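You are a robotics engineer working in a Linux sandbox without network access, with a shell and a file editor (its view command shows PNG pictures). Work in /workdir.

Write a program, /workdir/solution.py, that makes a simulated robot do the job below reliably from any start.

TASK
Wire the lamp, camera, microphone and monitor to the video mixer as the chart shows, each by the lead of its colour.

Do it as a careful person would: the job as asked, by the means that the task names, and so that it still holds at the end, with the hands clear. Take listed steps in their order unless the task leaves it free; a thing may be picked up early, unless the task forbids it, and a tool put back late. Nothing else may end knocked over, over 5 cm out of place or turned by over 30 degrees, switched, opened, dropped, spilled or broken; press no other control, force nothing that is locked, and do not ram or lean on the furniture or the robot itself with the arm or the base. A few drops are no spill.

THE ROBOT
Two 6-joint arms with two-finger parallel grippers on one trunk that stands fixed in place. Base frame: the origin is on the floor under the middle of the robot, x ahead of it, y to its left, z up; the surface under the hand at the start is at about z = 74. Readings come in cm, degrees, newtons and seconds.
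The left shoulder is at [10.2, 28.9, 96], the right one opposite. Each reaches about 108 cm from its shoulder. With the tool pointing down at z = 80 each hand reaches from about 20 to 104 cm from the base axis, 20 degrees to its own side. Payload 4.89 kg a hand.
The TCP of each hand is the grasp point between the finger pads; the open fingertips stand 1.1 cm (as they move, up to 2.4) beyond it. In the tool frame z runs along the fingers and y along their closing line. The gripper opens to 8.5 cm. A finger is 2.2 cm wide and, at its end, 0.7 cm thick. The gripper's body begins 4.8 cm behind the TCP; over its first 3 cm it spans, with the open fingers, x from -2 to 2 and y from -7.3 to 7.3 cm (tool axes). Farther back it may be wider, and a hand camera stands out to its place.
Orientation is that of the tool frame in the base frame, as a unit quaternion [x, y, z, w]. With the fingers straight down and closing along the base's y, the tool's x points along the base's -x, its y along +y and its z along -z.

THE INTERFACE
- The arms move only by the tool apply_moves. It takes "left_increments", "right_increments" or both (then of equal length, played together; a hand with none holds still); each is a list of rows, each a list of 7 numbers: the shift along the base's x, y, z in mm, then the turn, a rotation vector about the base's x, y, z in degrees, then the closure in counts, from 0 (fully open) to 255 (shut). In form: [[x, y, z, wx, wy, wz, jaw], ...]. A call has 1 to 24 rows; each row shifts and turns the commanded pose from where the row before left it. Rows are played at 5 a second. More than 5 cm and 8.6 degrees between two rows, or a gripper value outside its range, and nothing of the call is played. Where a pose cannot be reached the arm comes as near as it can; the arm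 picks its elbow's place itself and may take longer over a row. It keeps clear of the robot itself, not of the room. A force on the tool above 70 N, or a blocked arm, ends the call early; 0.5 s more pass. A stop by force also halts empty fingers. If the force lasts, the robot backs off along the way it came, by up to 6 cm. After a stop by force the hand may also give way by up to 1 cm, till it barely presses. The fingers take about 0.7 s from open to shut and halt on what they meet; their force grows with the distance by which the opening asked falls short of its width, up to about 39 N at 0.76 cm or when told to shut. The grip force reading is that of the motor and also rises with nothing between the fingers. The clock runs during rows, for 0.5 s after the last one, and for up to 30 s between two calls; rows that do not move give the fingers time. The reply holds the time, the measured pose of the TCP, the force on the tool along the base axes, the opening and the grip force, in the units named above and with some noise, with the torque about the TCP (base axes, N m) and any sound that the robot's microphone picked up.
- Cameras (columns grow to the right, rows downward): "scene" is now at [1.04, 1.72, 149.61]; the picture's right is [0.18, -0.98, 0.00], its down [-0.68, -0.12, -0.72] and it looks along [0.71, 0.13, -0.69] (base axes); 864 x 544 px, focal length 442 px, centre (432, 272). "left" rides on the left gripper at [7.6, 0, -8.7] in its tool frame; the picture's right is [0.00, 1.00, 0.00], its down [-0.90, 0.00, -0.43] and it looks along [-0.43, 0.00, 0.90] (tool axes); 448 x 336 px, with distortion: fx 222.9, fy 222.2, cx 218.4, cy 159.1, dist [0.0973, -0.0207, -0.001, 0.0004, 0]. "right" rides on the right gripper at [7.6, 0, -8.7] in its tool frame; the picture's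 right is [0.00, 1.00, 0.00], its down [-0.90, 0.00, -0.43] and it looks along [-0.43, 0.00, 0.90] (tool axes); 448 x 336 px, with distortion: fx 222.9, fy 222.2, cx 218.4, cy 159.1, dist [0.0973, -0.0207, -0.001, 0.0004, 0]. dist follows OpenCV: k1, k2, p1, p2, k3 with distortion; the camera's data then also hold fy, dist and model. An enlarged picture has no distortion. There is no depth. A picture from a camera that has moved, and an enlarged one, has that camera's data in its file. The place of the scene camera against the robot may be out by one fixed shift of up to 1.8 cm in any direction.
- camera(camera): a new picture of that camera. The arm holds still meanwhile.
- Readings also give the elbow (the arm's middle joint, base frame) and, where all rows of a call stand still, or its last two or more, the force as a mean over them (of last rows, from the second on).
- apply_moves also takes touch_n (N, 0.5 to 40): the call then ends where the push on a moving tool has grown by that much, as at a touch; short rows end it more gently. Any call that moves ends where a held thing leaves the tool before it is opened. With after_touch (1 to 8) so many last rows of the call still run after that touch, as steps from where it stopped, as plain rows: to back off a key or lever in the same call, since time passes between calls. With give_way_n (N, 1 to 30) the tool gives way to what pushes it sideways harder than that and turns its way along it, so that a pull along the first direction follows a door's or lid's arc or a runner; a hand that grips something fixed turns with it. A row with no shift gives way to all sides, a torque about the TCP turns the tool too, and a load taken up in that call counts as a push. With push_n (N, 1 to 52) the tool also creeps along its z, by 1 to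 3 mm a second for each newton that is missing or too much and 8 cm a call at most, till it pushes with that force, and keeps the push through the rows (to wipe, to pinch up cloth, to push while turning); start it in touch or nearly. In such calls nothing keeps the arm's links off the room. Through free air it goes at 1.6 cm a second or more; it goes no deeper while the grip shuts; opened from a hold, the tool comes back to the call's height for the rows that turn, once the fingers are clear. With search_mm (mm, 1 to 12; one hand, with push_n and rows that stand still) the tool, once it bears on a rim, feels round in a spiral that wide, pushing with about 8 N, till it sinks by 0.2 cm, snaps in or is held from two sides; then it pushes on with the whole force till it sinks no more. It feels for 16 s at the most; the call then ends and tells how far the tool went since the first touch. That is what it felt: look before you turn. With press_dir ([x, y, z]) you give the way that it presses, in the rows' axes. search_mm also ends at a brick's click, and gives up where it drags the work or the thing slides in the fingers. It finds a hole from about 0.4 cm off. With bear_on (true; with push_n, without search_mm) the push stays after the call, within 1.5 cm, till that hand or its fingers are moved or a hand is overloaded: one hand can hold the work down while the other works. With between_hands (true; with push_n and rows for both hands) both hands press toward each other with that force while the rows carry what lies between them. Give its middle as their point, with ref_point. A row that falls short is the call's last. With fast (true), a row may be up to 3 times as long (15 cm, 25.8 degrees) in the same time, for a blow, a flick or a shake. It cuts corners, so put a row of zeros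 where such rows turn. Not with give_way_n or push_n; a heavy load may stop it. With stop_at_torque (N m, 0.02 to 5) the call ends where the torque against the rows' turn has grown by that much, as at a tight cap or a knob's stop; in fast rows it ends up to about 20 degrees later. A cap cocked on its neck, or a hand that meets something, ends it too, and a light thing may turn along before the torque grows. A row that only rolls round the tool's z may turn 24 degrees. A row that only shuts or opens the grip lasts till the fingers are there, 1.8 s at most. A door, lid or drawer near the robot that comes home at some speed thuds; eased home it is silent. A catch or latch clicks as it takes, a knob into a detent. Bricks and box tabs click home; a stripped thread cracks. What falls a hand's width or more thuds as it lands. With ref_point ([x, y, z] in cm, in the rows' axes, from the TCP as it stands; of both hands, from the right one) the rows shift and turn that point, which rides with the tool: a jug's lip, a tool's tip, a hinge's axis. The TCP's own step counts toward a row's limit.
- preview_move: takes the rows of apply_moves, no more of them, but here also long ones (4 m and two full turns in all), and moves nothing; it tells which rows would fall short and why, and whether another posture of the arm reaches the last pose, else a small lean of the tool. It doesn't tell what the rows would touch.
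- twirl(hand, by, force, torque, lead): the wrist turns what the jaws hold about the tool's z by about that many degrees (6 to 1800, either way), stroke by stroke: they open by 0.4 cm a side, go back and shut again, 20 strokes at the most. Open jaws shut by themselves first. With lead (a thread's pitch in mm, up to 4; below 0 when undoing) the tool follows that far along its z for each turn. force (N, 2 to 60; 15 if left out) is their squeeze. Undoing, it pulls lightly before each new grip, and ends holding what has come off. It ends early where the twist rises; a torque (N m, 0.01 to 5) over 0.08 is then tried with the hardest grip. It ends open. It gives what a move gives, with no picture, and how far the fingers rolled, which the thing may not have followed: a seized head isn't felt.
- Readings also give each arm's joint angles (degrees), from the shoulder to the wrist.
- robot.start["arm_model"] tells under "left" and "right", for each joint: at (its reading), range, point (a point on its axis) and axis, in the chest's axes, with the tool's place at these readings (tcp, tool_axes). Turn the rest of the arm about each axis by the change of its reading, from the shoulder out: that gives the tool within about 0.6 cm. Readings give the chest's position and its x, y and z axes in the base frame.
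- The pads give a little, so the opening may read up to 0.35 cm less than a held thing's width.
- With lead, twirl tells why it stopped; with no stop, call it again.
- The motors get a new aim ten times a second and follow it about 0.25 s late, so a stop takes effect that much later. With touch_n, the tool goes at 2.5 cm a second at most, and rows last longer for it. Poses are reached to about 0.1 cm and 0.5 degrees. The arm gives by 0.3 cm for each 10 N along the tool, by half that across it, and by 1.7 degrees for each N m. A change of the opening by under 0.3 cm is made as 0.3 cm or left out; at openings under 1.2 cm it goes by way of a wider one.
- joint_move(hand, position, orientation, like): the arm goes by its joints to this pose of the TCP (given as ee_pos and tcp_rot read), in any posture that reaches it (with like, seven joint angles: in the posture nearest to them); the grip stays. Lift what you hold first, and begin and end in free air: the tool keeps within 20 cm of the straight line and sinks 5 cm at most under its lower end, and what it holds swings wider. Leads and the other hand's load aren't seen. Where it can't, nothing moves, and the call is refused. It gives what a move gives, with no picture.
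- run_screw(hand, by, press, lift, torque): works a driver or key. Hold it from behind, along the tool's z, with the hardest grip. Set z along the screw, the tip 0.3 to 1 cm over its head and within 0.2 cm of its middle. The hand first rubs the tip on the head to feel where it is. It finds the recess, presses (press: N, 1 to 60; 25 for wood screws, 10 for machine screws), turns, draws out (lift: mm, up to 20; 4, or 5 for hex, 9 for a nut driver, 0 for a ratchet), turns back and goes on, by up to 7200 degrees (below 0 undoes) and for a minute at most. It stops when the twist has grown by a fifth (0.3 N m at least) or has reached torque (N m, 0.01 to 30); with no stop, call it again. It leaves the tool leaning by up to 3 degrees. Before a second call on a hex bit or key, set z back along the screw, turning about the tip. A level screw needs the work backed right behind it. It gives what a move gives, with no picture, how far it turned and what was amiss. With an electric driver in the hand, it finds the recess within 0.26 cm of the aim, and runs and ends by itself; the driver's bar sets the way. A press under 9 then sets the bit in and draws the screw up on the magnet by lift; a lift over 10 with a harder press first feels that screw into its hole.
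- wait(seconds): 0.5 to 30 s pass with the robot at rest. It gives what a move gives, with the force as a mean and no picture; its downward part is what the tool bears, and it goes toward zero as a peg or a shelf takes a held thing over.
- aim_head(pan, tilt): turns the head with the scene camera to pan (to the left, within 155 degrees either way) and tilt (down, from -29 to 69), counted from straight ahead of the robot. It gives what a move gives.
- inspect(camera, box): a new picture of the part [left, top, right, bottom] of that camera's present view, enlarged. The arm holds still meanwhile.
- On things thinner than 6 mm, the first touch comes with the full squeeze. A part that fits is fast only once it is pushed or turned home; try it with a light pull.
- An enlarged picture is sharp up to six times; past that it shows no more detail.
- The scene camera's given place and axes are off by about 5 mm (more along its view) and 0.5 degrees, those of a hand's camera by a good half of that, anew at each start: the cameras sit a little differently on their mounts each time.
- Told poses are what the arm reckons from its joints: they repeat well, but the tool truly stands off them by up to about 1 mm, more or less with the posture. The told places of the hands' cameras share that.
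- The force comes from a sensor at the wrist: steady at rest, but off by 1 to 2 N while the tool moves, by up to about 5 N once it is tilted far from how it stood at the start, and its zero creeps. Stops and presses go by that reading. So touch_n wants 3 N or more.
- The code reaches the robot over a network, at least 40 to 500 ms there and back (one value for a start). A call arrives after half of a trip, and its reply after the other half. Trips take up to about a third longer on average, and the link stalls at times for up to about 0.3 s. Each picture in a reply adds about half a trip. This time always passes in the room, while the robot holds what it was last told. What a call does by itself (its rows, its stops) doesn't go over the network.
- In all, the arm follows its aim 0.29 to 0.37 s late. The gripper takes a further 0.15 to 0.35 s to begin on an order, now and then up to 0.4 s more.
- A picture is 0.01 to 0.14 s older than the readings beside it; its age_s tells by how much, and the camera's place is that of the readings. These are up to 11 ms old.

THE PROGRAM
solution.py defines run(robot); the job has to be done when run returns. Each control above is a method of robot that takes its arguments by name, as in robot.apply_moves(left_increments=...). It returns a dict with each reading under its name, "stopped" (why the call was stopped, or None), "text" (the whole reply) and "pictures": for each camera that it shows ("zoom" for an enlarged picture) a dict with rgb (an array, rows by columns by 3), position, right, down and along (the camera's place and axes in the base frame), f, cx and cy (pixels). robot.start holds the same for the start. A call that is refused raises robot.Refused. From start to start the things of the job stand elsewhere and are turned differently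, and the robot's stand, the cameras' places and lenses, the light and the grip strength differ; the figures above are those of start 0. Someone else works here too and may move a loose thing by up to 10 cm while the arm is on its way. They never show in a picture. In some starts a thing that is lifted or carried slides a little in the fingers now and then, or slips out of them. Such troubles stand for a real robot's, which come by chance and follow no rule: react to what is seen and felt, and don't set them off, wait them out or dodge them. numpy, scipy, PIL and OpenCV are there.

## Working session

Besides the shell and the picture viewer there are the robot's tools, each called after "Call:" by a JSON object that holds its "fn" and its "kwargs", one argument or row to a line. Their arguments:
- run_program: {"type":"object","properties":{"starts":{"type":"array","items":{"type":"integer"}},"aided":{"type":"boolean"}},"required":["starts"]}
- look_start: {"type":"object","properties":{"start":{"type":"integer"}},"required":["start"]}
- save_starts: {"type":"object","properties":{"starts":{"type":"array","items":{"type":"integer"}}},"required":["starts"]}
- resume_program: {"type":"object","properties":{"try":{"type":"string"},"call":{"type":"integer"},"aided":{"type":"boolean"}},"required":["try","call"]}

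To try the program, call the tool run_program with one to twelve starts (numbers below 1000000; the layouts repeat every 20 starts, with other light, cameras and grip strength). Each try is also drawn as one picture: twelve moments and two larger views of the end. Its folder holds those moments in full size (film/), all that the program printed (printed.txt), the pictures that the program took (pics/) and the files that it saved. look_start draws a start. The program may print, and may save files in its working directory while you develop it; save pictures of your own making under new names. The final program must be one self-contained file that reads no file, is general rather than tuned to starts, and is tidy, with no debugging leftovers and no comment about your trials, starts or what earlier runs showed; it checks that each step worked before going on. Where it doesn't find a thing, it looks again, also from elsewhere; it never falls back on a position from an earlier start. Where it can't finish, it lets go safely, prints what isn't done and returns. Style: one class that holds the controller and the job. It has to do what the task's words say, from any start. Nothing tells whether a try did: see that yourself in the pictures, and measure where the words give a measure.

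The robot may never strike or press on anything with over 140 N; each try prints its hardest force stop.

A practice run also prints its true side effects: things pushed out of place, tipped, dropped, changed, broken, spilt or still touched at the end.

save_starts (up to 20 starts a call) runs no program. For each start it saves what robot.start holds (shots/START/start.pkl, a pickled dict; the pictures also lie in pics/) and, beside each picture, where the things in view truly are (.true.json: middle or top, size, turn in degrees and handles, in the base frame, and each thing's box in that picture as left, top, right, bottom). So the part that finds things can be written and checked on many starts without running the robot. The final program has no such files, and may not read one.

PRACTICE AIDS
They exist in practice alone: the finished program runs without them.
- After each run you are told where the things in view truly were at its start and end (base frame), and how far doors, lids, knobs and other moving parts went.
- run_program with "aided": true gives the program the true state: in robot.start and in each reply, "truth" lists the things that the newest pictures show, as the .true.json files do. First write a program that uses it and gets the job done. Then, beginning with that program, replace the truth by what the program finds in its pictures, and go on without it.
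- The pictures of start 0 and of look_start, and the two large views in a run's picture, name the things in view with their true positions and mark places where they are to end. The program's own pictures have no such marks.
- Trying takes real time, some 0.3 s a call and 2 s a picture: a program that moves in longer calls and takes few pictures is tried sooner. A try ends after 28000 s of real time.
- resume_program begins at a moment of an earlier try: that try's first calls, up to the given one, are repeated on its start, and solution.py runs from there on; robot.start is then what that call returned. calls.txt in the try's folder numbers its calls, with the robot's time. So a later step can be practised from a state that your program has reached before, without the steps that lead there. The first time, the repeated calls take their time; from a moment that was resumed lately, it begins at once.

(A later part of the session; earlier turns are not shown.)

```bash
cd /workdir && cat src/a_geometry.py src/b_plates.py src/c_solids.py
```

```text
"""Wires the lamp, camera, microphone and monitor to the video mixer.

Lengths are in cm, angles in degrees, forces in newtons, places in the base frame.
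"""
from collections import Counter, namedtuple
from contextlib import suppress
from functools import lru_cache, partial
from itertools import product
from types import SimpleNamespace as Record

import cv2
import numpy as np
from scipy import ndimage
from scipy.optimize import least_squares, linear_sum_assignment, minimize
from scipy.spatial.transform import Rotation

UP = np.array([0.0, 0.0, 1.0])


# ---------------------------------------------------------------- geometry

def about_z(angle):
    c, s = np.cos(np.radians(angle)), np.sin(np.radians(angle))
    return np.array([[c, -s, 0], [s, c, 0], [0, 0, 1]])


def about_y(angle):
    c, s = np.cos(np.radians(angle)), np.sin(np.radians(angle))
    return np.array([[c, 0, s], [0, 1, 0], [-s, 0, c]])


def heading(angle):
    return about_z(angle)[:, 0]


def bearing(vector):
    return np.degrees(np.arctan2(vector[1], vector[0]))


def wrap(angle):
    return (angle + 180) % 360 - 180


def length(vector):
    return np.linalg.norm(vector, axis=-1)


def unit(vector):
    return vector / length(vector)


def climb(score, start, steps):
    """The parameters near start that maximise score, and that score."""
    start, steps = np.asarray(start, float), np.asarray(steps, float)
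    steps = np.diag(steps)[steps != 0] if steps.ndim == 1 else steps
    count = len(steps)
    options = dict(initial_simplex=np.vstack([np.zeros(count), np.eye(count)]),
                   xatol=0.02, fatol=1.0, maxfev=120 * count)
    best = minimize(lambda k: -score(start + k @ steps), np.zeros(count), method="Nelder-Mead", options=options)
    return start + best.x @ steps, -best.fun


# ---------------------------------------------------------------- pictures

def make_view(picture, position, axes):
    """A picture with the camera's place and its right, down and along axes as rows."""
    lens = np.array([[picture["f"], 0, picture["cx"]],
                     [0, picture.get("fy") or picture["f"], picture["cy"]], [0, 0, 1]])
    rgb = np.asarray(picture["rgb"], np.float32)
    return Record(rgb=rgb, white=np.sqrt(rgb.min(axis=2)), position=np.asarray(position, float),
                  axes=np.asarray(axes, float), matrix=lens @ np.asarray(axes, float), f=picture["f"])


def told_axes(picture):
    return Rotation.from_matrix([picture["right"], picture["down"], picture["along"]]).as_matrix()


def project(view, points):
    seen = (np.asarray(points) - view.position) @ view.matrix.T
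    return seen[..., :2] / seen[..., 2:]


def reframed(view, origin, axes):
    """A view as given in another frame."""
    return Record(rgb=view.rgb, position=(view.position - origin) @ axes, matrix=view.matrix @ axes)


def most_central(views, point):
    return min(views, key=lambda view: length(project(view, point) - np.divide(view.white.shape[::-1], 2)))


def cropped(view, point, half):
    """The part of a view within half pixels of point."""
    left, top = np.clip(project(view, point) - half, 0, np.subtract(view.white.shape[::-1], 2 * half)).astype(int)
    part = np.s_[top:top + 2 * half, left:left + 2 * half]
    matrix = np.array([[1, 0, -left], [0, 1, -top], [0, 0, 1]]) @ view.matrix
    return Record(rgb=view.rgb[part], white=view.white[part], position=view.position, matrix=matrix, f=view.f)


def disc(size):
    return cv2.getStructuringElement(cv2.MORPH_ELLIPSE, (size, size))


def sample(image, pixels):
    return ndimage.map_coordinates(image, [pixels[..., 1], pixels[..., 0]], order=1, mode="nearest")


def slide_to_height(view, point, height):
    """Where the camera's ray through point meets the given height."""
    ray = point - view.position
    return view.position + ray * (height - view.position[2]) / ray[2]


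def rectify(view, image, corner, right, down, size, cell, border=cv2.BORDER_REPLICATE):
    """The image as it would lie on a plane, in cells counted from corner."""
    mapping = view.matrix @ np.column_stack([right * cell, down * cell, corner - view.position])
    shrink = view.f * cell / length(corner - view.position)
    if shrink > 1.5:
        image = cv2.GaussianBlur(image, (0, 0), 0.35 * shrink)
    return cv2.warpPerspective(image, mapping, tuple(int(n) for n in size),
                               flags=cv2.INTER_LINEAR | cv2.WARP_INVERSE_MAP, borderMode=border)


# ---------------------------------------------------------------- printed faces
# A face carries marks (shape, right, up, size) and has a pose (x, y, z, yaw).

def arc(first, last):
    return tuple(v for a in np.radians(np.linspace(first, last, 16))
                 for v in (39 + 27 * np.cos(a), 34.5 + 29 * np.sin(a)))


# Advance and strokes of bold capitals, in hundredths of the type size.
LETTERS = {
    "A": (72, (9, 6, 33, 63, 39, 63, 63, 6), (20, 23, 52, 23)),
    "C": (72, arc(32, 328)),
    "E": (67, (57, 63, 14, 63, 14, 6, 58, 6), (14, 35, 54, 35)),
    "H": (72, (14, 6, 14, 63), (58, 6, 58, 63), (14, 35, 58, 35)),
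    "I": (28, (14, 6, 14, 63)),
    "L": (61, (14, 63, 14, 6, 53, 6)),
    "M": (83, (13, 6, 13, 63, 22, 63, 41.5, 6, 61, 63, 70, 63, 70, 6)),
    "N": (72, (13, 6, 13, 63, 18, 63, 54, 6, 59, 6, 59, 63)),
    "O": (78, arc(0, 360)),
    "P": (67, (14, 6, 14, 63, 42, 63, 52, 58, 56, 47, 52, 35, 42, 30, 14, 30)),
    "R": (72, (14, 6, 14, 63, 46, 63, 56, 58, 59, 48, 55, 37, 45, 32, 14, 32), (43, 32, 61, 6)),
    "S": (67, (54, 53, 46, 62, 33, 64, 19, 61, 13, 51, 19, 41, 48, 30, 56, 20, 50, 9, 34, 5, 19, 8, 10, 18)),
    "T": (61, (6, 63, 55, 63), (30.5, 63, 30.5, 6)),
}


def label(word, right, up, size, widest):
    """The mark for a word, set smaller where it would grow wider than widest."""
    return word, right, up, min(size, 100 * widest / sum(LETTERS[c][0] for c in word))


def strokes(shape, right, up, size):
    """The lines of a mark as (points, thickness); thickness 0 fills them."""
    square = np.array([(-1, -1), (1, -1), (1, 1), (-1, 1), (-1, -1)]) / 2
    if shape == "block":
        lines = [(square * size, 0)]
    elif shape == "slot":
        lines = [(square * size, 0.07)]
    elif shape == "ring":
        lines = [(np.array([heading(a)[:2] for a in range(0, 361, 20)]) * size / 2, 0.07)]
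    else:
        lines, pen = [], -sum(LETTERS[c][0] for c in shape) / 2
        for advance, *paths in (LETTERS[c] for c in shape):
            lines += [((np.reshape(p, (-1, 2)) + (pen, -34.5)) * size / 100, 0.13 * size) for p in paths]
            pen += advance
    return [(points + (right, up), thickness) for points, thickness in lines]


def band_pass(image):
    return cv2.GaussianBlur(image, (0, 0), 0.9) - cv2.GaussianBlur(image, (0, 0), 3.5)


@lru_cache(maxsize=None)
def stencil(marks, cell):
    """How the marks should look in cells of this size, and the (right, up) of the first cell."""
    lines = [line for mark in marks for line in strokes(*mark)]
    points = np.vstack([p for p, _ in lines])
    low, high = points.min(axis=0) - 0.45, points.max(axis=0) + 0.45
    columns, rows = np.ceil((high - low) / cell).astype(int)
    fine = 8
    canvas = np.zeros((rows * fine, columns * fine), np.uint8)
    for points, thickness in lines:
        pixels = (points - (low[0], high[1])) * (1, -1) * fine / cell + (fine - 1) / 2
        pixels = [np.round(pixels * 16).astype(np.int32)]
        if thickness:
            cv2.polylines(canvas, pixels, False, 255, max(1, round(thickness * fine / cell)), shift=4)
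        else:
            cv2.fillPoly(canvas, pixels, 255, shift=4)
    pattern = band_pass(cv2.resize(canvas, (columns, rows), interpolation=cv2.INTER_AREA).astype(np.float32))
    return pattern - pattern.mean(), (low[0], high[1])


def face_axes(face, pose):
    """The right and up directions on a face."""
    turn = about_z(pose[3])
    return -turn[:, 1], turn @ about_y(-face.slope)[:, 0]


def match_marks(view, face, marks, pose, cell, reach=0.0):
    """Slides the marks in their plane by up to reach: the best likeness and the face's origin there."""
    pattern, (left, top) = stencil(marks, cell)
    right, up = face_axes(face, pose)
    extra = int(reach / cell)
    corner = pose[:3] + right * (left - extra * cell) + up * (top + extra * cell)
    seen = rectify(view, view.white, corner, right, -up, np.add(pattern.shape[::-1], 2 * extra), cell)
    seen = band_pass(seen) * face.ink
    seen /= np.sqrt(cv2.GaussianBlur(seen * seen, (0, 0), 5) + 0.15 ** 2)
    energy = cv2.boxFilter(seen * seen, -1, pattern.shape[::-1], anchor=(0, 0), normalize=False)
    likeness = cv2.matchTemplate(seen, pattern / np.linalg.norm(pattern), cv2.TM_CCORR)
    likeness /= np.sqrt(np.maximum(energy[:2 * extra + 1, :2 * extra + 1], 0.02 * pattern.size))
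    _, best, _, (column, row) = cv2.minMaxLoc(likeness)
    return best, pose[:3] + (right * (column - extra) - up * (row - extra)) * cell


def fit_face(views, face, marks, pose, cell, free=(1, 1, 0, 1)):
    """Refines a face's pose; free scales the steps across, toward the camera, along its ray and in yaw."""
    ray = unit(pose[:3] - views[0].position)
    steps = np.array([[*heading(pose[3] + 90) * cell, 0], [*heading(pose[3]) * cell, 0],
                      [*ray * 3 * cell, 0], [0, 0, 0, 1.5]])
    steps = np.array([step * k for step, k in zip(steps, free) if k])
    return climb(lambda p: np.mean([match_marks(v, face, marks, p, cell)[0] for v in views]), pose, steps)


def find_face(views, face, marks, guesses, cell, reach, possible=lambda place: True):
    """Looks for a face around each guessed pose: the best pose and its likeness."""
    found = []
    for view, guess in product(views, guesses):
        margin = reach * view.f / length(guess[:3] - view.position) / 2
        pixel = project(view, guess[:3])
        if np.all(pixel > -margin) and np.all(pixel < np.add(view.white.shape[::-1], margin)):
            likeness, place = match_marks(view, face, marks, guess, cell, reach)
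            place = slide_to_height(view, place, guess[2])
            if possible(place):
                found.append((likeness, view, np.append(place, guess[3])))
    distinct = []
    for _, view, pose in sorted(found, key=lambda f: -f[0]):
        if len(distinct) < 6 and sum(length(pose[:3] - other[:3]) < 2 for _, other in distinct) < 2:
            distinct.append((view, pose))
    fits = [fit_face([view], face, marks, pose, cell) for view, pose in distinct]
    return max(fits, key=lambda f: f[1], default=(None, 0.0))


# ---------------------------------------------------------------- outlines of plugs and fingers

COLOURS = ("red", "blue", "yellow", "green")
BODY_LENGTH, BODY_THICKNESS, SLEEVE_LENGTH = 3.0, 1.2, 1.0


def ramp(values, low, high):
    return np.clip((values - low) / (high - low), 0, 1)


def colour_map(rgb, colour, *more):
    """From 0 to 1, how much each pixel has a lead's colour, or one of several."""
    if more:
        return np.maximum(colour_map(rgb, colour), colour_map(rgb, *more))
    r, g, b = np.moveaxis(rgb, -1, 0)
    if colour == "yellow":
        main = np.minimum(r, g)
        return np.maximum(ramp((main - b - np.abs(r - g)) / (main + 30), 0.15, 0.34),
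                          ramp((main - b - np.maximum(g - r, 0)) / (main + 15), 0.44, 0.6))
    main, *rest = {"red": (r, g, b), "green": (g, r, b), "blue": (b, r, g)}[colour]
    low = {"red": 0.28, "green": 0.05, "blue": 0.12}[colour]
    return ramp((main - np.maximum(*rest)) / (main + 30), low, low + 0.24)


def rounded_box(size, radius):
    around = np.array([heading(a) * np.cos(e) + UP * np.sin(e)
                       for a in (0, 30, 60, 90) for e in np.radians((0, 30, 60))] + [UP])
    corner = np.asarray(size) / 2 - radius + radius * around
    return np.vstack([corner * signs for signs in product((-1, 1), repeat=3)])


def plug_solids(width, tip_size):
    """A plug's body, sleeve and metal tip about the body's middle, with the tip toward x."""
    sleeve = [(-BODY_LENGTH / 2 - back, *heading(a)[:2] * radius)
              for back, radius in ((0, 0.4), (SLEEVE_LENGTH, 0.26)) for a in range(0, 360, 30)]
    return (rounded_box((BODY_LENGTH, width, BODY_THICKNESS), 0.2 if width > 2 else 0.3), np.array(sleeve),
            rounded_box(tip_size, 0.05) + ((BODY_LENGTH + tip_size[0]) / 2, 0, 0))


def pad_solids(opening):
    """The two pads of the open gripper in the tool frame."""
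    shape = [(side * (0.6 + 0.5 * np.cos(a)), 0.65 + 0.5 * np.sin(a))
             for side in (-1, 1) for a in np.radians(range(0, 91, 15))] + [(-1.1, -2.6), (1.1, -2.6)]
    return [np.array([(x, side * (opening / 2 + y), z) for x, z in shape for y in (0, 0.68)]) for side in (-1, 1)]


def outline(view, solid):
    """Points along a convex solid's outline in the picture, their outward normals, and its length."""
    pixels = project(view, solid)
    hull = pixels[cv2.convexHull(pixels.astype(np.float32), returnPoints=False)[:, 0]]
    edges = np.roll(hull, -1, axis=0) - hull
    sizes = length(edges) + 1e-9
    ends = np.cumsum(sizes)
    along = (np.arange(160) + 0.5) * ends[-1] / 160
    k = np.searchsorted(ends, along)
    ways = edges[k] / sizes[k, None]
    return hull[k] + ways * (along - ends[k] + sizes[k])[:, None], ways[:, ::-1] * (1, -1), ends[-1]


def edge_contrast(view, image, gap, solids, cover=None):
    """How much higher the image is just inside the solids' outlines than outside; cover should be low inside."""
    lines = [outline(view, solid) for solid in solids]
    whole, total = sum(size for _, _, size in lines), 0.0
    if cover is not None:
        rim, out, size = outline(view, cover)
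        total += size * np.mean(sample(image, rim + gap * out) - sample(image, rim - gap * out))
    for points, normals, size in lines:
        steps = sample(image, points - gap * normals) - sample(image, points + gap * normals)
        if cover is not None:
            beyond = np.max(points @ out[::4].T - np.sum(rim * out, axis=1)[::4], axis=1)
            steps = steps * np.clip(beyond / 3, 0, 1)
        total += size * np.mean(steps)
    return total / whole


def fit_outline(views, maps, solids, start, steps, blurs):
    """Moves solids(parameters, view), from coarse to fine, onto the edges in each view's map."""
    for blur in blurs:
        images = [cv2.GaussianBlur(m, (0, 0), 0.7 * blur) for m in maps]
        start, score = climb(lambda p: np.mean([edge_contrast(v, i, blur, *solids(p, v)) for v, i in zip(views, images)]),
                             start, np.asarray(steps) * blur / blurs[0])
    return start, score


def plug_axes(pose):
    """A plug's pose is its body's middle, the bearing of its tip and how far the tip dips."""
    return about_z(pose[3]) @ about_y(pose[4])


def fit_plug(views, colours, kind, pose, steps, blurs):
    def solids(p, view):
        axes = plug_axes(p)
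        body, sleeve, tip = (solid @ axes.T + p[:3] for solid in kind.solids)
        return (body, sleeve), tip if (view.position - p[:3]) @ axes[:, 0] > BODY_LENGTH / 2 else None

    return fit_outline(views, [colour_map(v.rgb, *colours) for v in views], solids, pose, steps, blurs)


def fit_mount(views, opening):
    """The turn and shift that bring the pads to where like views over different ground, in the tool frame, show them."""
    signs = [np.dstack([view.rgb[..., 0] - 0.7 * view.rgb[..., 2], view.rgb[..., 0]]) for view in views]
    wood = [np.min(sign / np.percentile(sign, 70, axis=(0, 1)), axis=2) for sign in signs]
    finger = 1 - ramp(np.max(wood, axis=0), 0.31, 0.93)
    view = views[0]
    pads = pad_solids(opening)

    def turn(p):
        return Rotation.from_rotvec(unit(view.position) * p[3], degrees=True).as_matrix()

    best, score = fit_outline([view], [finger], lambda p, _: ([pad @ turn(p).T + p[:3] for pad in pads],),
                              np.zeros(4), (0.25, 0.25, 0.25, 1.0), (10, 4, 1.5))
    return turn(best), best[:3], score
```

```bash
cd /workdir && cat src/d_kit.py src/e_arm.py src/e_cable.py
```

```text
# ---------------------------------------------------------------- the kit

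def describe_plug(width, tip_size, socket):
    return Record(width=width, tip=tip_size[0], solids=plug_solids(width, tip_size), socket=socket)


FLAT = describe_plug(2.1, (0.9, 1.4, 0.45), ("slot", (1.61, 0.65)))
BARREL = describe_plug(1.2, (1.0, 0.55, 0.55), ("ring", 0.74))
JACK = describe_plug(1.2, (1.4, 0.35, 0.35), ("ring", 0.54))


def socket_mark(plug, right=0.0):
    return plug.socket[0], right, 0.0, plug.socket[1]


def port_label(word, right):
    return label(word, right, -2.32, 1.1, 3.52)


def describe_device(word, title, plug, depth, width, lever, *tops):
    return Record(word=word, title=title, plug=plug, slope=90, ink=1, height=3.0, cell=0.13,
                  tipping=np.array([lever, (0.5, 0, 0), (1.5, 0, 0.6)]),
                  marks=(label(word, -0.02, 2.12, 1.52, 8.0), socket_mark(plug)),
                  boxes=np.array([((0, -width / 2, -3), (depth, width / 2, 3.2)), *tops]))


# A thing's frame has x pointing into it and its origin in the socket (the mixer's middle one), at height
# over the table. Boxes are (low, high) corners, the base first. Tipping gives the place, the press and the
# stroke with which a fingertip rocks the thing onto its rear feet.
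DEVICES = (
    describe_device("LAMP", "LAMP", BARREL, 11, 8, (4.5, 0, 16.0), ((4.3, -5, 3.2), (7.0, 5, 17.5))),
    describe_device("CAMERA", "CAMERA", FLAT, 12, 10, (2.5, -1.1, 10.0),
                    ((2.5, -4, 3.2), (7, 1.8, 11.2)), ((4.6, 2, 3.2), (7, 5.6, 12)),
                    ((6, -5.6, 3.2), (11.4, 5.6, 13))),
    describe_device("MIC", "MICROPHONE", JACK, 11, 8, (3.45, 0, 14.5), ((3.45, -2.1, 3.2), (7.55, 2.1, 17))),
    describe_device("MONITOR", "MONITOR", FLAT, 11, 10, (4.65, 0, 13.8), ((4.65, -7.5, 3.2), (6.4, 7.5, 15))),
)
PORT_PLACES = (-8.0, -4.0, 0.0, 4.0, 8.0)
MIXER = Record(word="MIXER", slope=0, ink=1, height=4.8, cell=0.25,
               tipping=np.array([(8.85, 0, 0), (0.2, 0, -2.4), (0.85, 0, -0.1)]),
               marks=tuple(("block", right, 4.97, (2.43, 2.25)) for right in PORT_PLACES),
               boxes=np.array([((-3.7, -10.5, -4.8), (9.3, 10.5, 0))]))
CHART_PLACES = (-14.25, -4.75, 4.75, 14.25)
CHART = Record(word="CHART", slope=78, ink=-1, height=23.5, cell=0.25,
               marks=tuple(("block", right, 0.0, (8.3, 4.55)) for right in CHART_PLACES),
               boxes=np.array([((-5, -21, -23.5), (8, 21, -11)), ((-2.4, -21, -11), (8, 21, 8))]))


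# ---------------------------------------------------------------- the arms
# A hand's pose is (x, y, z, yaw, lean, spin): the fingers point down, swung toward yaw by lean.
# Without spin the hand's camera is on the side away from yaw. Yaw and spin count on past a full turn.

SIDES = {"left": 1, "right": -1}
OTHER = {"left": "right", "right": "left"}
PARKED = {"left": np.array([38.0, 58, 103, 0, 0, 0]), "right": np.array([38.0, -56, 103, 0, 0, 0])}
FULL_OPENING, PAD_REACH, PAD_HALF_WIDTH = 8.5, 2.4, 1.1
STIFFNESS, OVER_CABLES = 33.0, 0.55

# A grip on a lying plug: the hand's camera is toward the tip or the cable, its body leans toward the cable,
# the fingers end floor above the table and are turned off the plug's line by skew. Roll is for plugging in.
Grip = namedtuple("Grip", "hand toward_tip lean floor skew roll", defaults=(0.15, 0, 0))


def tool_axes(pose):
    return about_z(pose[3]) @ about_y(-pose[4]) @ about_z(pose[5]) @ np.diag([-1.0, 1, -1])


def shifted(pose, shift):
    return np.concatenate([pose[:3] + shift, pose[3:]])


def rolled(pose, angle):
    """The pose, turned about the level line along its yaw."""
    axes = Rotation.from_rotvec(heading(pose[3]) * angle, degrees=True).as_matrix() @ tool_axes(pose)
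    yaw, lean = pose[3] + wrap(bearing(axes[:, 2]) - pose[3]), np.degrees(np.arccos(-axes[2, 2]))
    return np.array([*pose[:3], yaw, lean, -bearing(axes[2] * (-1, 1, 1))])


def tilted(pose, point, angle):
    """The pose with its lean changed by angle, about a point."""
    turned = pose + (0, 0, 0, 0, angle, 0)
    turned[:3] = point + tool_axes(turned) @ tool_axes(pose).T @ (pose[:3] - point)
    return turned


def jaw_counts(opening):
    return int(np.clip(round(253 - opening * 253 / FULL_OPENING), 0, 255)) if opening else 255


def stepped(poses, shift, turn):
    """The way from the first pose through the others, in steps of at most shift and turn."""
    for a, b in zip(poses, poses[1:]):
        yaw, lean, spin = (b - a)[3:]
        swing = abs(yaw + spin) + abs(spin) * np.radians(max(abs(a[4]), abs(b[4])))
        count = max(1, int(np.ceil(max(length((b - a)[:3]) / shift, np.hypot(swing, lean) / turn))))
        yield from (a + (b - a) * (k + 1) / count for k in range(count))


@lru_cache(maxsize=None)
def hand_balls(opening):
    """Balls (x, y, z, radius) in the tool frame that cover the hand; the first four are the fingertips."""
    half = opening / 2
    tips = [(x, side * (half + 0.3), 1.85 - half ** 2 / 14, 0.58) for x in (-0.55, 0.55) for side in (-1, 1)]
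    sided = [(0, half + 0.6, -0.2, 1.1), (0, half + 1.0, -2.2, 1.7), (0, 3 + half / 2, -4.8, 2.1),
             *((x, 5.4 + half / 5, -6.3 - half / 2, 1.1) for x in (-0.6, 0.6)), (0, 3, -8, 2.3), (8.1, 1.1, -9.8, 2.4)]
    middle = [(0, 0, -6.5, 2.2), (-4.2, 0, -10, 2.2), *((0, 0, -z, 4.3) for z in (12, 16, 20)),
              (0, 0, -24, 5), (0, 0, -27, 4.5)]
    return np.array(tips + middle + sided + [(x, -y, z, r) for x, y, z, r in sided], float)


def arm_balls(hand, pose, opening):
    """Balls that cover the hand and forearm at a pose, and the wrist's roll; None where it is out of reach."""
    side, axes = SIDES[hand], tool_axes(pose)
    shoulder, wrist = np.array([6.0, 42.0 * side, 96.0]), pose[:3] - 24.21 * axes[:, 2]
    spread = length((wrist - shoulder)[:2])
    if spread < 22:
        return None
    ahead = heading(bearing(wrist - shoulder) + side * np.degrees(np.arcsin(13.39 / spread)))
    across = np.cross(UP, ahead)
    if abs(axes[:, 2] @ across) > 0.9:
        return None
    link = unit(np.cross(axes[:, 2], across))
    knuckle = wrist - 10 * link + 12.7 * side * across
    out, rise = (knuckle - shoulder) @ ahead, (knuckle - shoulder)[2]
    span = np.hypot(out, rise)
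    if not 22 < span < 80.8:
        return None
    raised = np.arctan2(rise, out) + np.arccos((span ** 2 + 42.5 ** 2 - 39.2 ** 2) / (2 * span * 42.5))
    elbow = shoulder + 42.5 * (np.cos(raised) * ahead + np.sin(raised) * UP)
    links = np.vstack([knuckle + np.outer((-12.7, -6.3, 0, 4.5), side * across), np.linspace(knuckle, elbow, 7)[1:]])
    radii = (5.6, 5.8, 6.4, 6.4, 6.0, 5.6, 5.6, 5.6, 5.6, 5.6)
    balls = hand_balls(opening).copy()
    balls[:, :3] = balls[:, :3] @ axes.T + pose[:3]
    roll = np.degrees(np.arctan2(-axes[:, 0] @ np.cross(link, axes[:, 2]), -axes[:, 0] @ link))
    return np.vstack([balls, np.column_stack([links, radii])]), roll


def unwound(hand, pose):
    """The same pose with its yaw counted so that the wrist stays within its range."""
    straight = bearing(pose[:2] - (6, 42 * SIDES[hand])) + 12 * SIDES[hand]
    arm = arm_balls(hand, pose, 0)
    turns = round((pose[3] + pose[5] - straight - (arm[1] if arm else 0)) / 360)
    return pose - (0, 0, 0, 360 * turns, 0, 0)


def box_gap(balls, pose, boxes):
    local = ((balls[:, :3] - pose[:3]) @ about_z(pose[3]))[:, None]
    outside = np.maximum(np.maximum(boxes[:, 0] - local, local - boxes[:, 1]), 0)
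    return np.min(length(outside) - balls[:, 3:])


def ball_gap(some, others):
    return np.min(length(some[:, None, :3] - others[:, :3]) - some[:, 3:] - others[:, 3])


def grip_play(grip):
    """By how much the fingers must open wider than the plug."""
    return 0.8 + 4.5 * np.sin(np.radians(grip.skew)) ** 2


def grip_pose(grip, plug, table):
    """The hand's pose with its fingertips on the middle of a plug."""
    yaw, lean = plug[3] + grip.skew, grip.lean - plug[4]
    c, s = np.cos(np.radians(lean)), np.sin(np.radians(lean))
    place = plug[:3] - PAD_REACH * s * heading(yaw)
    height = max(table, plug[2] - 0.8) + grip.floor + PAD_REACH * c + PAD_HALF_WIDTH * abs(s)
    if grip.toward_tip:
        yaw, lean = yaw + 180, -lean
    pose = unwound(grip.hand, np.array([*place[:2], height, yaw, lean, 0]))
    arm = arm_balls(grip.hand, pose, 0)
    if arm:
        pose[3] -= 1.1 * (arm[1] - np.clip(arm[1], -171, 171))
    return pose


def fingertip(pose, direction):
    """From the TCP, the part of the shut fingers that lies farthest in a direction."""
    points = np.vstack([pad[pad[:, 2] > 0] for pad in pad_solids(0)]) + (0, 0, PAD_REACH - 1.15)
    points = points @ tool_axes(pose).T
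    reach = points @ unit(direction)
    return points[reach > reach.max() - 0.05].mean(axis=0)


# ---------------------------------------------------------------- cables
# A cable is a row of points on the table, up to 1 cm apart, from the middle of one plug to that of the other.

LEAD_LENGTH = 41


def completed(trace, end):
    """A cable from as much of it as could be followed and the place of its other end."""
    points = np.vstack([trace, end[:2]])
    along = np.append(0, np.cumsum(length(np.diff(points, axis=0))))
    return np.column_stack([np.interp(np.linspace(0, along[-1], LEAD_LENGTH + 1), along, row) for row in points.T])


def drawn(cable, place):
    """How a cable will lie once its first point has been drawn to a place."""
    points = (cable @ (1, 1j)).tolist()
    link = abs(points[1] - points[0])
    for first in np.linspace(points[0], complex(*place[:2]), 4)[1:].tolist():
        points[0] = first
        for k in range(1, len(points)):
            step = points[k] - points[k - 1]
            points[k] = points[k - 1] + step / max(1, abs(step) / max(1, link))
    return np.column_stack([np.real(points), np.imag(points)])


def snag(end, place):
    """How badly a loose end, taken to a place, would hook a lead that lies across its cable."""
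    if end.covered is None:
        return 0
    crossing = np.append(end.cable[min(end.covered + 2, LEAD_LENGTH)], end.plug[2])
    turn = abs(wrap(bearing(place[:3] - crossing) - bearing(end.plug[:3] - crossing)))
    return ramp(length(place[:3] - crossing) - end.covered, -16, -2) * (1 + 5 * ramp(turn, 50, 110))
```

```bash
cd /workdir && sed -n 1,290p src/f_job.py
```

```text
# ---------------------------------------------------------------- the job

class Wiring:
    """Looks at the table, does the next thing that is needed, and looks again, till all is plugged in."""

    GRID_CORNER, GRID_CELL, GRID_SIZE = np.array([110.0, 75.0]), 0.125, (1120, 640)
    LEAD_SPAN, DRAG_LIFT, PATIENCE, MOST_STEPS = 31.0, 1.8, 8, 50

    def __init__(self, robot):
        self.robot = robot
        self.reading = robot.start
        self.table = 74.0
        self.aim, self.commanded, self.opening, self.cameras, self.mounts = {}, {}, {}, {}, {}
        for hand in SIDES:
            position, axes = self.commanded[hand] = self.measured(hand)
            picture = robot.start["pictures"][hand]
            self.cameras[hand] = make_view(picture, (picture["position"] - position) @ axes, told_axes(picture) @ axes)
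            self.mounts[hand] = np.eye(3), np.zeros(3)
            self.aim[hand] = np.array([*position, 0, 0, 0])
            self.opening[hand] = FULL_OPENING
        picture = robot.start["pictures"]["scene"]
        self.cameras["scene"] = make_view(picture, picture["position"], told_axes(picture))
        self.scene_error = np.zeros(6)
        self.things = {thing.word: thing for thing in (CHART, MIXER, *DEVICES)}
        self.marks = {word: thing.marks for word, thing in self.things.items()}
        self.poses, self.colours, self.ports = {}, {}, {}
        self.leads, self.room = {}, None
        self.held = dict.fromkeys(SIDES)
        self.home, self.unpinned, self.awkward = {}, set(), set()
        self.setbacks, self.shifts, self.tugs, self.freeings = Counter(), Counter(), Counter(), Counter()
        self.sounds = []
        self.dice = np.random.default_rng(0)

    # ------------------------------------------------------------ moving

    def measured(self, hand):
        return (np.array(self.reading[hand + "_ee_pos"], float),
                Rotation.from_quat(self.reading[hand + "_tcp_rot"]).as_matrix())

    def force(self, hand):
        return np.array(self.reading[hand + "_force"], float)

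    def move(self, hand, *poses, pace=4.0, rest=0, pressing=False, **options):
        """Takes the hand through the poses; False if a touch ended the move. A pressing hand may fall short."""
        path = list(stepped([self.aim[hand], *poses], pace, 7.5))
        path += [path[-1] if path else self.aim[hand]] * rest
        for first in range(0, len(path), 24):
            part, rows = [self.aim[hand], *path[first:first + 24]], []
            position, axes = self.commanded[hand]
            for pose in part[1:]:
                turn = Rotation.from_matrix(tool_axes(pose) @ axes.T).as_rotvec(degrees=True)
                turn *= min(1, 8.5 / (length(turn) + 1e-9))
                shift = (pose[:3] - position) * min(1, max(4.9, pace) / (length(pose[:3] - position) + 1e-9))
                rows.append([*(shift * 10).tolist(), *turn.tolist(), jaw_counts(self.opening[hand])])
                position, axes = position + shift, Rotation.from_rotvec(turn, degrees=True).as_matrix() @ axes
            self.reading = self.robot.apply_moves(**{hand + "_increments": rows}, **options)
            self.sounds += [line for line in self.reading["text"].splitlines() if line.startswith("heard")]
            stopped = self.reading["stopped"]
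            reached, reached_axes = self.commanded[hand] = self.measured(hand)
            if stopped:
                self.commanded[OTHER[hand]] = self.measured(OTHER[hand])
                self.aim[OTHER[hand]] = np.append(self.measured(OTHER[hand])[0], self.aim[OTHER[hand]][3:])
            if stopped or (length(reached - position) > 1.5 and not pressing):
                self.aim[hand] = min(stepped(part, 0.05, 0.5), key=lambda p: length(p[:3] - reached)
                                     + 5 * np.linalg.norm(tool_axes(p) - reached_axes))
                if stopped and "as was asked" in stopped:
                    return False
                raise RuntimeError(stopped or f"the {hand} hand fell short")
            self.aim[hand] = part[-1]
            if pressing:
                self.commanded[hand] = position, axes
        return True

    def set_jaw(self, hand, opening):
        self.opening[hand] = opening
        self.move(hand, rest=2)
        return self.reading[hand + "_grip_width"]

    def obstacles(self):
        """The poses and boxes of the things and of the plugs that stand in them."""
        boxes = {word: list(self.things[word].boxes) for word in self.poses}
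        for word, in_mixer in self.home:
            half, out, port = self.things[word].plug.width / 2, BODY_LENGTH + SLEEVE_LENGTH, self.ports[word]
            if in_mixer:
                boxes["MIXER"].append(((-0.6, -port - half, 0), (0.6, -port + half, out)))
            else:
                boxes[word].append(((-out, -half, -0.6), (0, half, 0.6)))
        return [(self.poses[word], np.array(boxes[word])) for word in boxes]

    def clearance(self, hand, poses, opening, enough=-np.inf):
        """The least gap between the arm, with what it holds, and anything else on the way through the poses."""
        least, last_roll, obstacles = np.inf, None, self.obstacles()
        other = arm_balls(OTHER[hand], self.aim[OTHER[hand]], round(self.opening[OTHER[hand]]))
        for pose in (poses[0], *stepped(poses, 2.0, 12)):
            arm = arm_balls(hand, pose, round(opening))
            if arm is None or abs(arm[1]) > 173 or (last_roll is not None and abs(arm[1] - last_roll) > 90):
                return -np.inf
            balls, last_roll = arm
            if hold := self.held[hand]:
                load = pose[:3] + (hold.place + np.outer((0, 2), hold.axes[:, 0])) @ tool_axes(pose).T
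                balls = np.vstack([balls, np.column_stack([load, (1.2, 0.9)])])
            least = min(least, np.min(balls[4:, 2] - balls[4:, 3]) - self.table,
                        *(box_gap(balls, *obstacle) for obstacle in obstacles),
                        ball_gap(balls, other[0]) - 2 if other else np.inf)
            if least < enough:
                break
        return least

    def route(self, hand, start, goal, opening, heights):
        """Poses that lead clear of everything from start to goal, or None."""
        need = min(2.0, *(self.clearance(hand, [pose], opening) - 0.15 for pose in (start, goal)))
        if need == -np.inf:
            return None
        ways = []
        for height, first, second in product(heights, (0, 5, 11), (0, 5, 11)):
            a, b = (shifted(pose, (-back, 0, max(0, self.table + height - pose[2])))
                    for pose, back in ((start, first), (goal, second)))
            top, halfway = max(a[2], b[2]), (a[3:] + b[3:]) / 2
            for detour, corner in enumerate((a, [*a[:3], *b[3:]], [*b[:3], *a[3:]],
                                             [a[0], b[1], top, *halfway], [b[0], a[1], top, *halfway])):
                way = np.array([start, a, corner, b, goal])
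                way = way[np.append(True, length(np.diff(way, axis=0)) > 1e-6)]
                ways.append((length(np.diff(way[:, :3], axis=0)).sum() + detour, len(ways), list(way)))
        for need, (_, _, way) in product(sorted({need, min(need, 0.4)}, reverse=True), sorted(ways)):
            if self.clearance(hand, way, opening, need) >= need:
                return way[1:]
        return None

    def travel(self, hand, goal, opening=None, heights=(14, 20, 26)):
        """Takes an empty hand to goal, over the leads and around the things."""
        opening = self.opening[hand] if opening is None else opening
        way = self.route(hand, self.aim[hand], goal, max(opening, self.opening[hand]), heights)
        if way is None:
            raise RuntimeError(f"no clear way for the {hand} hand")
        self.opening[hand] = opening
        self.move(hand, *way, rest=1)

    def park(self, *hands):
        """Takes hands out of the scene camera's view; one that is hemmed in goes after the other."""
        hands = hands or sorted(SIDES, key=lambda hand: self.aim[hand][0])
        for excused, hand in product((RuntimeError, ()), hands):
            if length(self.aim[hand] - PARKED[hand]) > 0.1:
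                with suppress(excused):
                    self.travel(hand, PARKED[hand], heights=(20, 26, 34))

    # ------------------------------------------------------------ looking

    def look(self, camera, point, span):
        """An enlarged view of about span across at point; a hand's view also holds itself in the tool frame."""
        lens = self.cameras[camera]
        if camera in SIDES:
            point = (point - self.aim[camera][:3]) @ tool_axes(self.aim[camera])
        size = np.array(lens.white.shape[::-1])
        half = size / 2 * np.clip(span * lens.f / ((point - lens.position) @ lens.axes[2]) / size[0], 1 / 6, 0.95)
        middle = np.clip(project(lens, point), half, size - half)
        box = [int(round(v)) for v in (*(middle - half), *(middle + half))]
        picture = self.robot.inspect(camera=camera, box=box)["pictures"]["zoom"]
        if camera == "scene":
            turn = Rotation.from_rotvec(self.scene_error[3:], degrees=True).as_matrix()
            return make_view(picture, picture["position"] + self.scene_error[:3], told_axes(picture) @ turn)
        turn, shift = self.mounts[camera]
        axes = told_axes(picture).T @ lens.axes
        place = (lens.position - shift) @ turn
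        view = make_view(picture, picture["position"] + axes @ (place - lens.position), lens.axes @ turn @ axes.T)
        view.tool = picture["position"] - axes @ lens.position, axes
        return view

    def search(self, word, views, xs, ys):
        """Looks for a thing around the given places in scene views."""
        thing = self.things[word]
        guesses = [np.array(guess) for guess in product(xs, ys, [self.table + thing.height], range(-35, 36, 5))]

        def before_chart(place):
            chart = self.poses["CHART"]
            ahead, aside, _ = (place - chart[:3]) @ about_z(chart[3])
            return ahead < -10 or abs(aside) > 24

        pose, likeness = find_face(views, thing, thing.marks, guesses, thing.cell, 9,
                                   lambda place: thing is CHART or before_chart(place))
        self.note('search', word, pose, likeness)  #DEV
        if likeness > (0.8 if thing is MIXER else 0.64):
            self.poses[word] = pose
            return True
        return False

    def find_things(self):
        """Finds the chart, the mixer and the devices with the scene camera, turning the head if need be."""
        for pan in (None, 0, 25, -25):
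            if pan is not None:
                self.robot.aim_head(pan=pan, tilt=42)
                picture = self.robot.camera(camera="scene")["pictures"]["scene"]
                self.cameras["scene"] = make_view(picture, picture["position"], told_axes(picture))
            aside = pan or 0
            if not self.colours:
                view = self.look("scene", np.array([100, 3 + aside, self.table + 18]), 75)
                if self.search("CHART", [view], range(88, 121, 8), range(aside - 21, aside + 28, 16)):
                    self.read_chart(view)
            if self.colours:
                views = [self.look("scene", np.array([80, y + aside, self.table + 4]), 58) for y in (35, 6, -22)]
                for word in self.things.keys() - self.poses.keys():
                    self.search(word, views, range(66, 99, 4), range(aside - 34, aside + 48, 16))
                if len(self.poses) == len(self.things):
                    return
        raise RuntimeError("not found: " + ", ".join(sorted(self.things.keys() - self.poses.keys()) or ["CHART"]))

    def read_words(self, view, word, mark, words, places, cell):
        """Which of the places on a face bears each word, or None if one is illegible."""
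        face = Record(slope=self.things[word].slope, ink=1)
        likeness = np.array([[match_marks(view, face, (mark(w, place),), self.poses[word], cell, 4 * cell)[0]
                              for place in places] for w in words])
        rows, columns = linear_sum_assignment(-likeness)
        self.note('words', word, columns, likeness[rows, columns])  #DEV
        return [places[k] for k in columns] if likeness[rows, columns].min() > 0.5 else None

    def read_chart(self, view):
        """Takes each device's colour from the line that leaves its box on the chart."""
        pose = self.poses["CHART"]
        places = self.read_words(view, "CHART", lambda word, place: label(word, place, 0.0, 2.3, 7.3),
                                 [device.title for device in DEVICES], CHART_PLACES, 0.13)
        right, up = face_axes(CHART, pose)
        colours = []
        for place in places or ():
            patch = rectify(view, view.rgb, pose[:3] + right * (place - 1) - up * 2.8, right, -up, (20, 15), 0.1)
            colours.append(max(COLOURS, key=lambda colour: colour_map(patch, colour).sum()))
        if len(set(colours)) == len(DEVICES):
            self.colours = {device.word: colour for device, colour in zip(DEVICES, colours)}

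    def hands_for(self, place):
        return sorted(SIDES, key=lambda hand: -SIDES[hand] * (place[1] - 2))

    def calibrate_hand(self, hand):
        """Learns how a hand's camera sits on its mount from the open pads, seen against the table."""
        views = []
        for back, aside in ((22, 16), (20, 11), (24, 6), (22, 1), (26, 13)):
            place = self.poses["MIXER"][:3] + (-back, SIDES[hand] * aside, 10)
            self.travel(hand, np.array([*place, 0, -12, 0]), FULL_OPENING)
            view = self.look(hand, place, 14)
            views.append(reframed(view, *view.tool))
            if len(views) < 3:
                continue
            turn, shift, score = fit_mount(views, self.reading[hand + "_grip_width"])
            self.note('mount', hand, shift, score, Rotation.from_matrix(turn).magnitude() * 57.3)  #DEV
            if score > 0.27 and length(shift) < 2:
                self.mounts[hand] = turn, shift
                return
        raise RuntimeError(f"the {hand} camera does not show the fingers clearly")

    def close_views(self, hand, word):
        """Views of a thing's printed face from an empty hand, each from another place."""
        pose = self.poses[word]
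        if word == "MIXER":
            stands = (-7, 0, 13, 0, 15), (-12, 0, 12, 0, 32), (-3, 0, 15, 0, 0), (-8, 5, 14, -25, 20)
        else:
            stands = ((-6, 0, 7, 0, 20), (-6, 2, 8, -15, 20), (-6, -2, 8, 15, 20), (-7, 4, 9, -25, 20),
                      (-7, -4, 9, 25, 20), (-10, 0, 10, 0, 25), (-14, 0, 15, 0, 25))
        for *offset, turn, lean in stands:
            stand = np.array([*(pose[:3] + about_z(pose[3]) @ offset), pose[3] + turn, lean, 0])
            if self.clearance(hand, [stand], FULL_OPENING) > 2.5:
                self.travel(hand, stand, FULL_OPENING)
                yield self.look(hand, pose[:3], 26 if word == "MIXER" else 15)

    def sight(self, hand, word):
        """Measures a thing's pose from near by."""
        thing, marks = self.things[word], self.marks[word]
        for view in self.close_views(hand, word):
            guesses = [self.poses[word] + (0, 0, 0, turn) for turn in (0, -3, 3)]
            pose, likeness = find_face([view], thing, marks, guesses, 0.13, 3.5)
            if pose is not None:
                pose, likeness = fit_face([view], thing, marks, pose, 0.06)
                self.note('sight', word, pose, pose - self.poses[word], likeness)  #DEV
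            if likeness > (0.45 if thing is MIXER else 0.6):
                self.poses[word] = pose
                return
        raise RuntimeError(f"the {word} is not where it was seen")

    def read_mixer(self, hand):
        """Reads the names of the mixer's ports; the spacing of its print gives the table's height."""
        words = [device.word for device in DEVICES]
        for view in self.close_views(hand, "MIXER"):
            pose, likeness = find_face([view], MIXER, MIXER.marks, [self.poses["MIXER"]], MIXER.cell, 5)
            if likeness < 0.6:
                continue
            self.poses["MIXER"] = fit_face([view], MIXER, MIXER.marks, pose, 0.12, (1, 1, 1, 1))[0]
            places = self.read_words(view, "MIXER", port_label, words, PORT_PLACES, 0.07)
            if places:
                self.ports = dict(zip(words, places))
                marks = tuple(mark for device, place in zip(DEVICES, places)
                              for mark in (port_label(device.word, place), socket_mark(device.plug, place)))
                pose, likeness = fit_face([view], MIXER, marks, self.poses["MIXER"], 0.06, (1, 1, 1, 1))
                self.note('mixer', pose, likeness)  #DEV
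```

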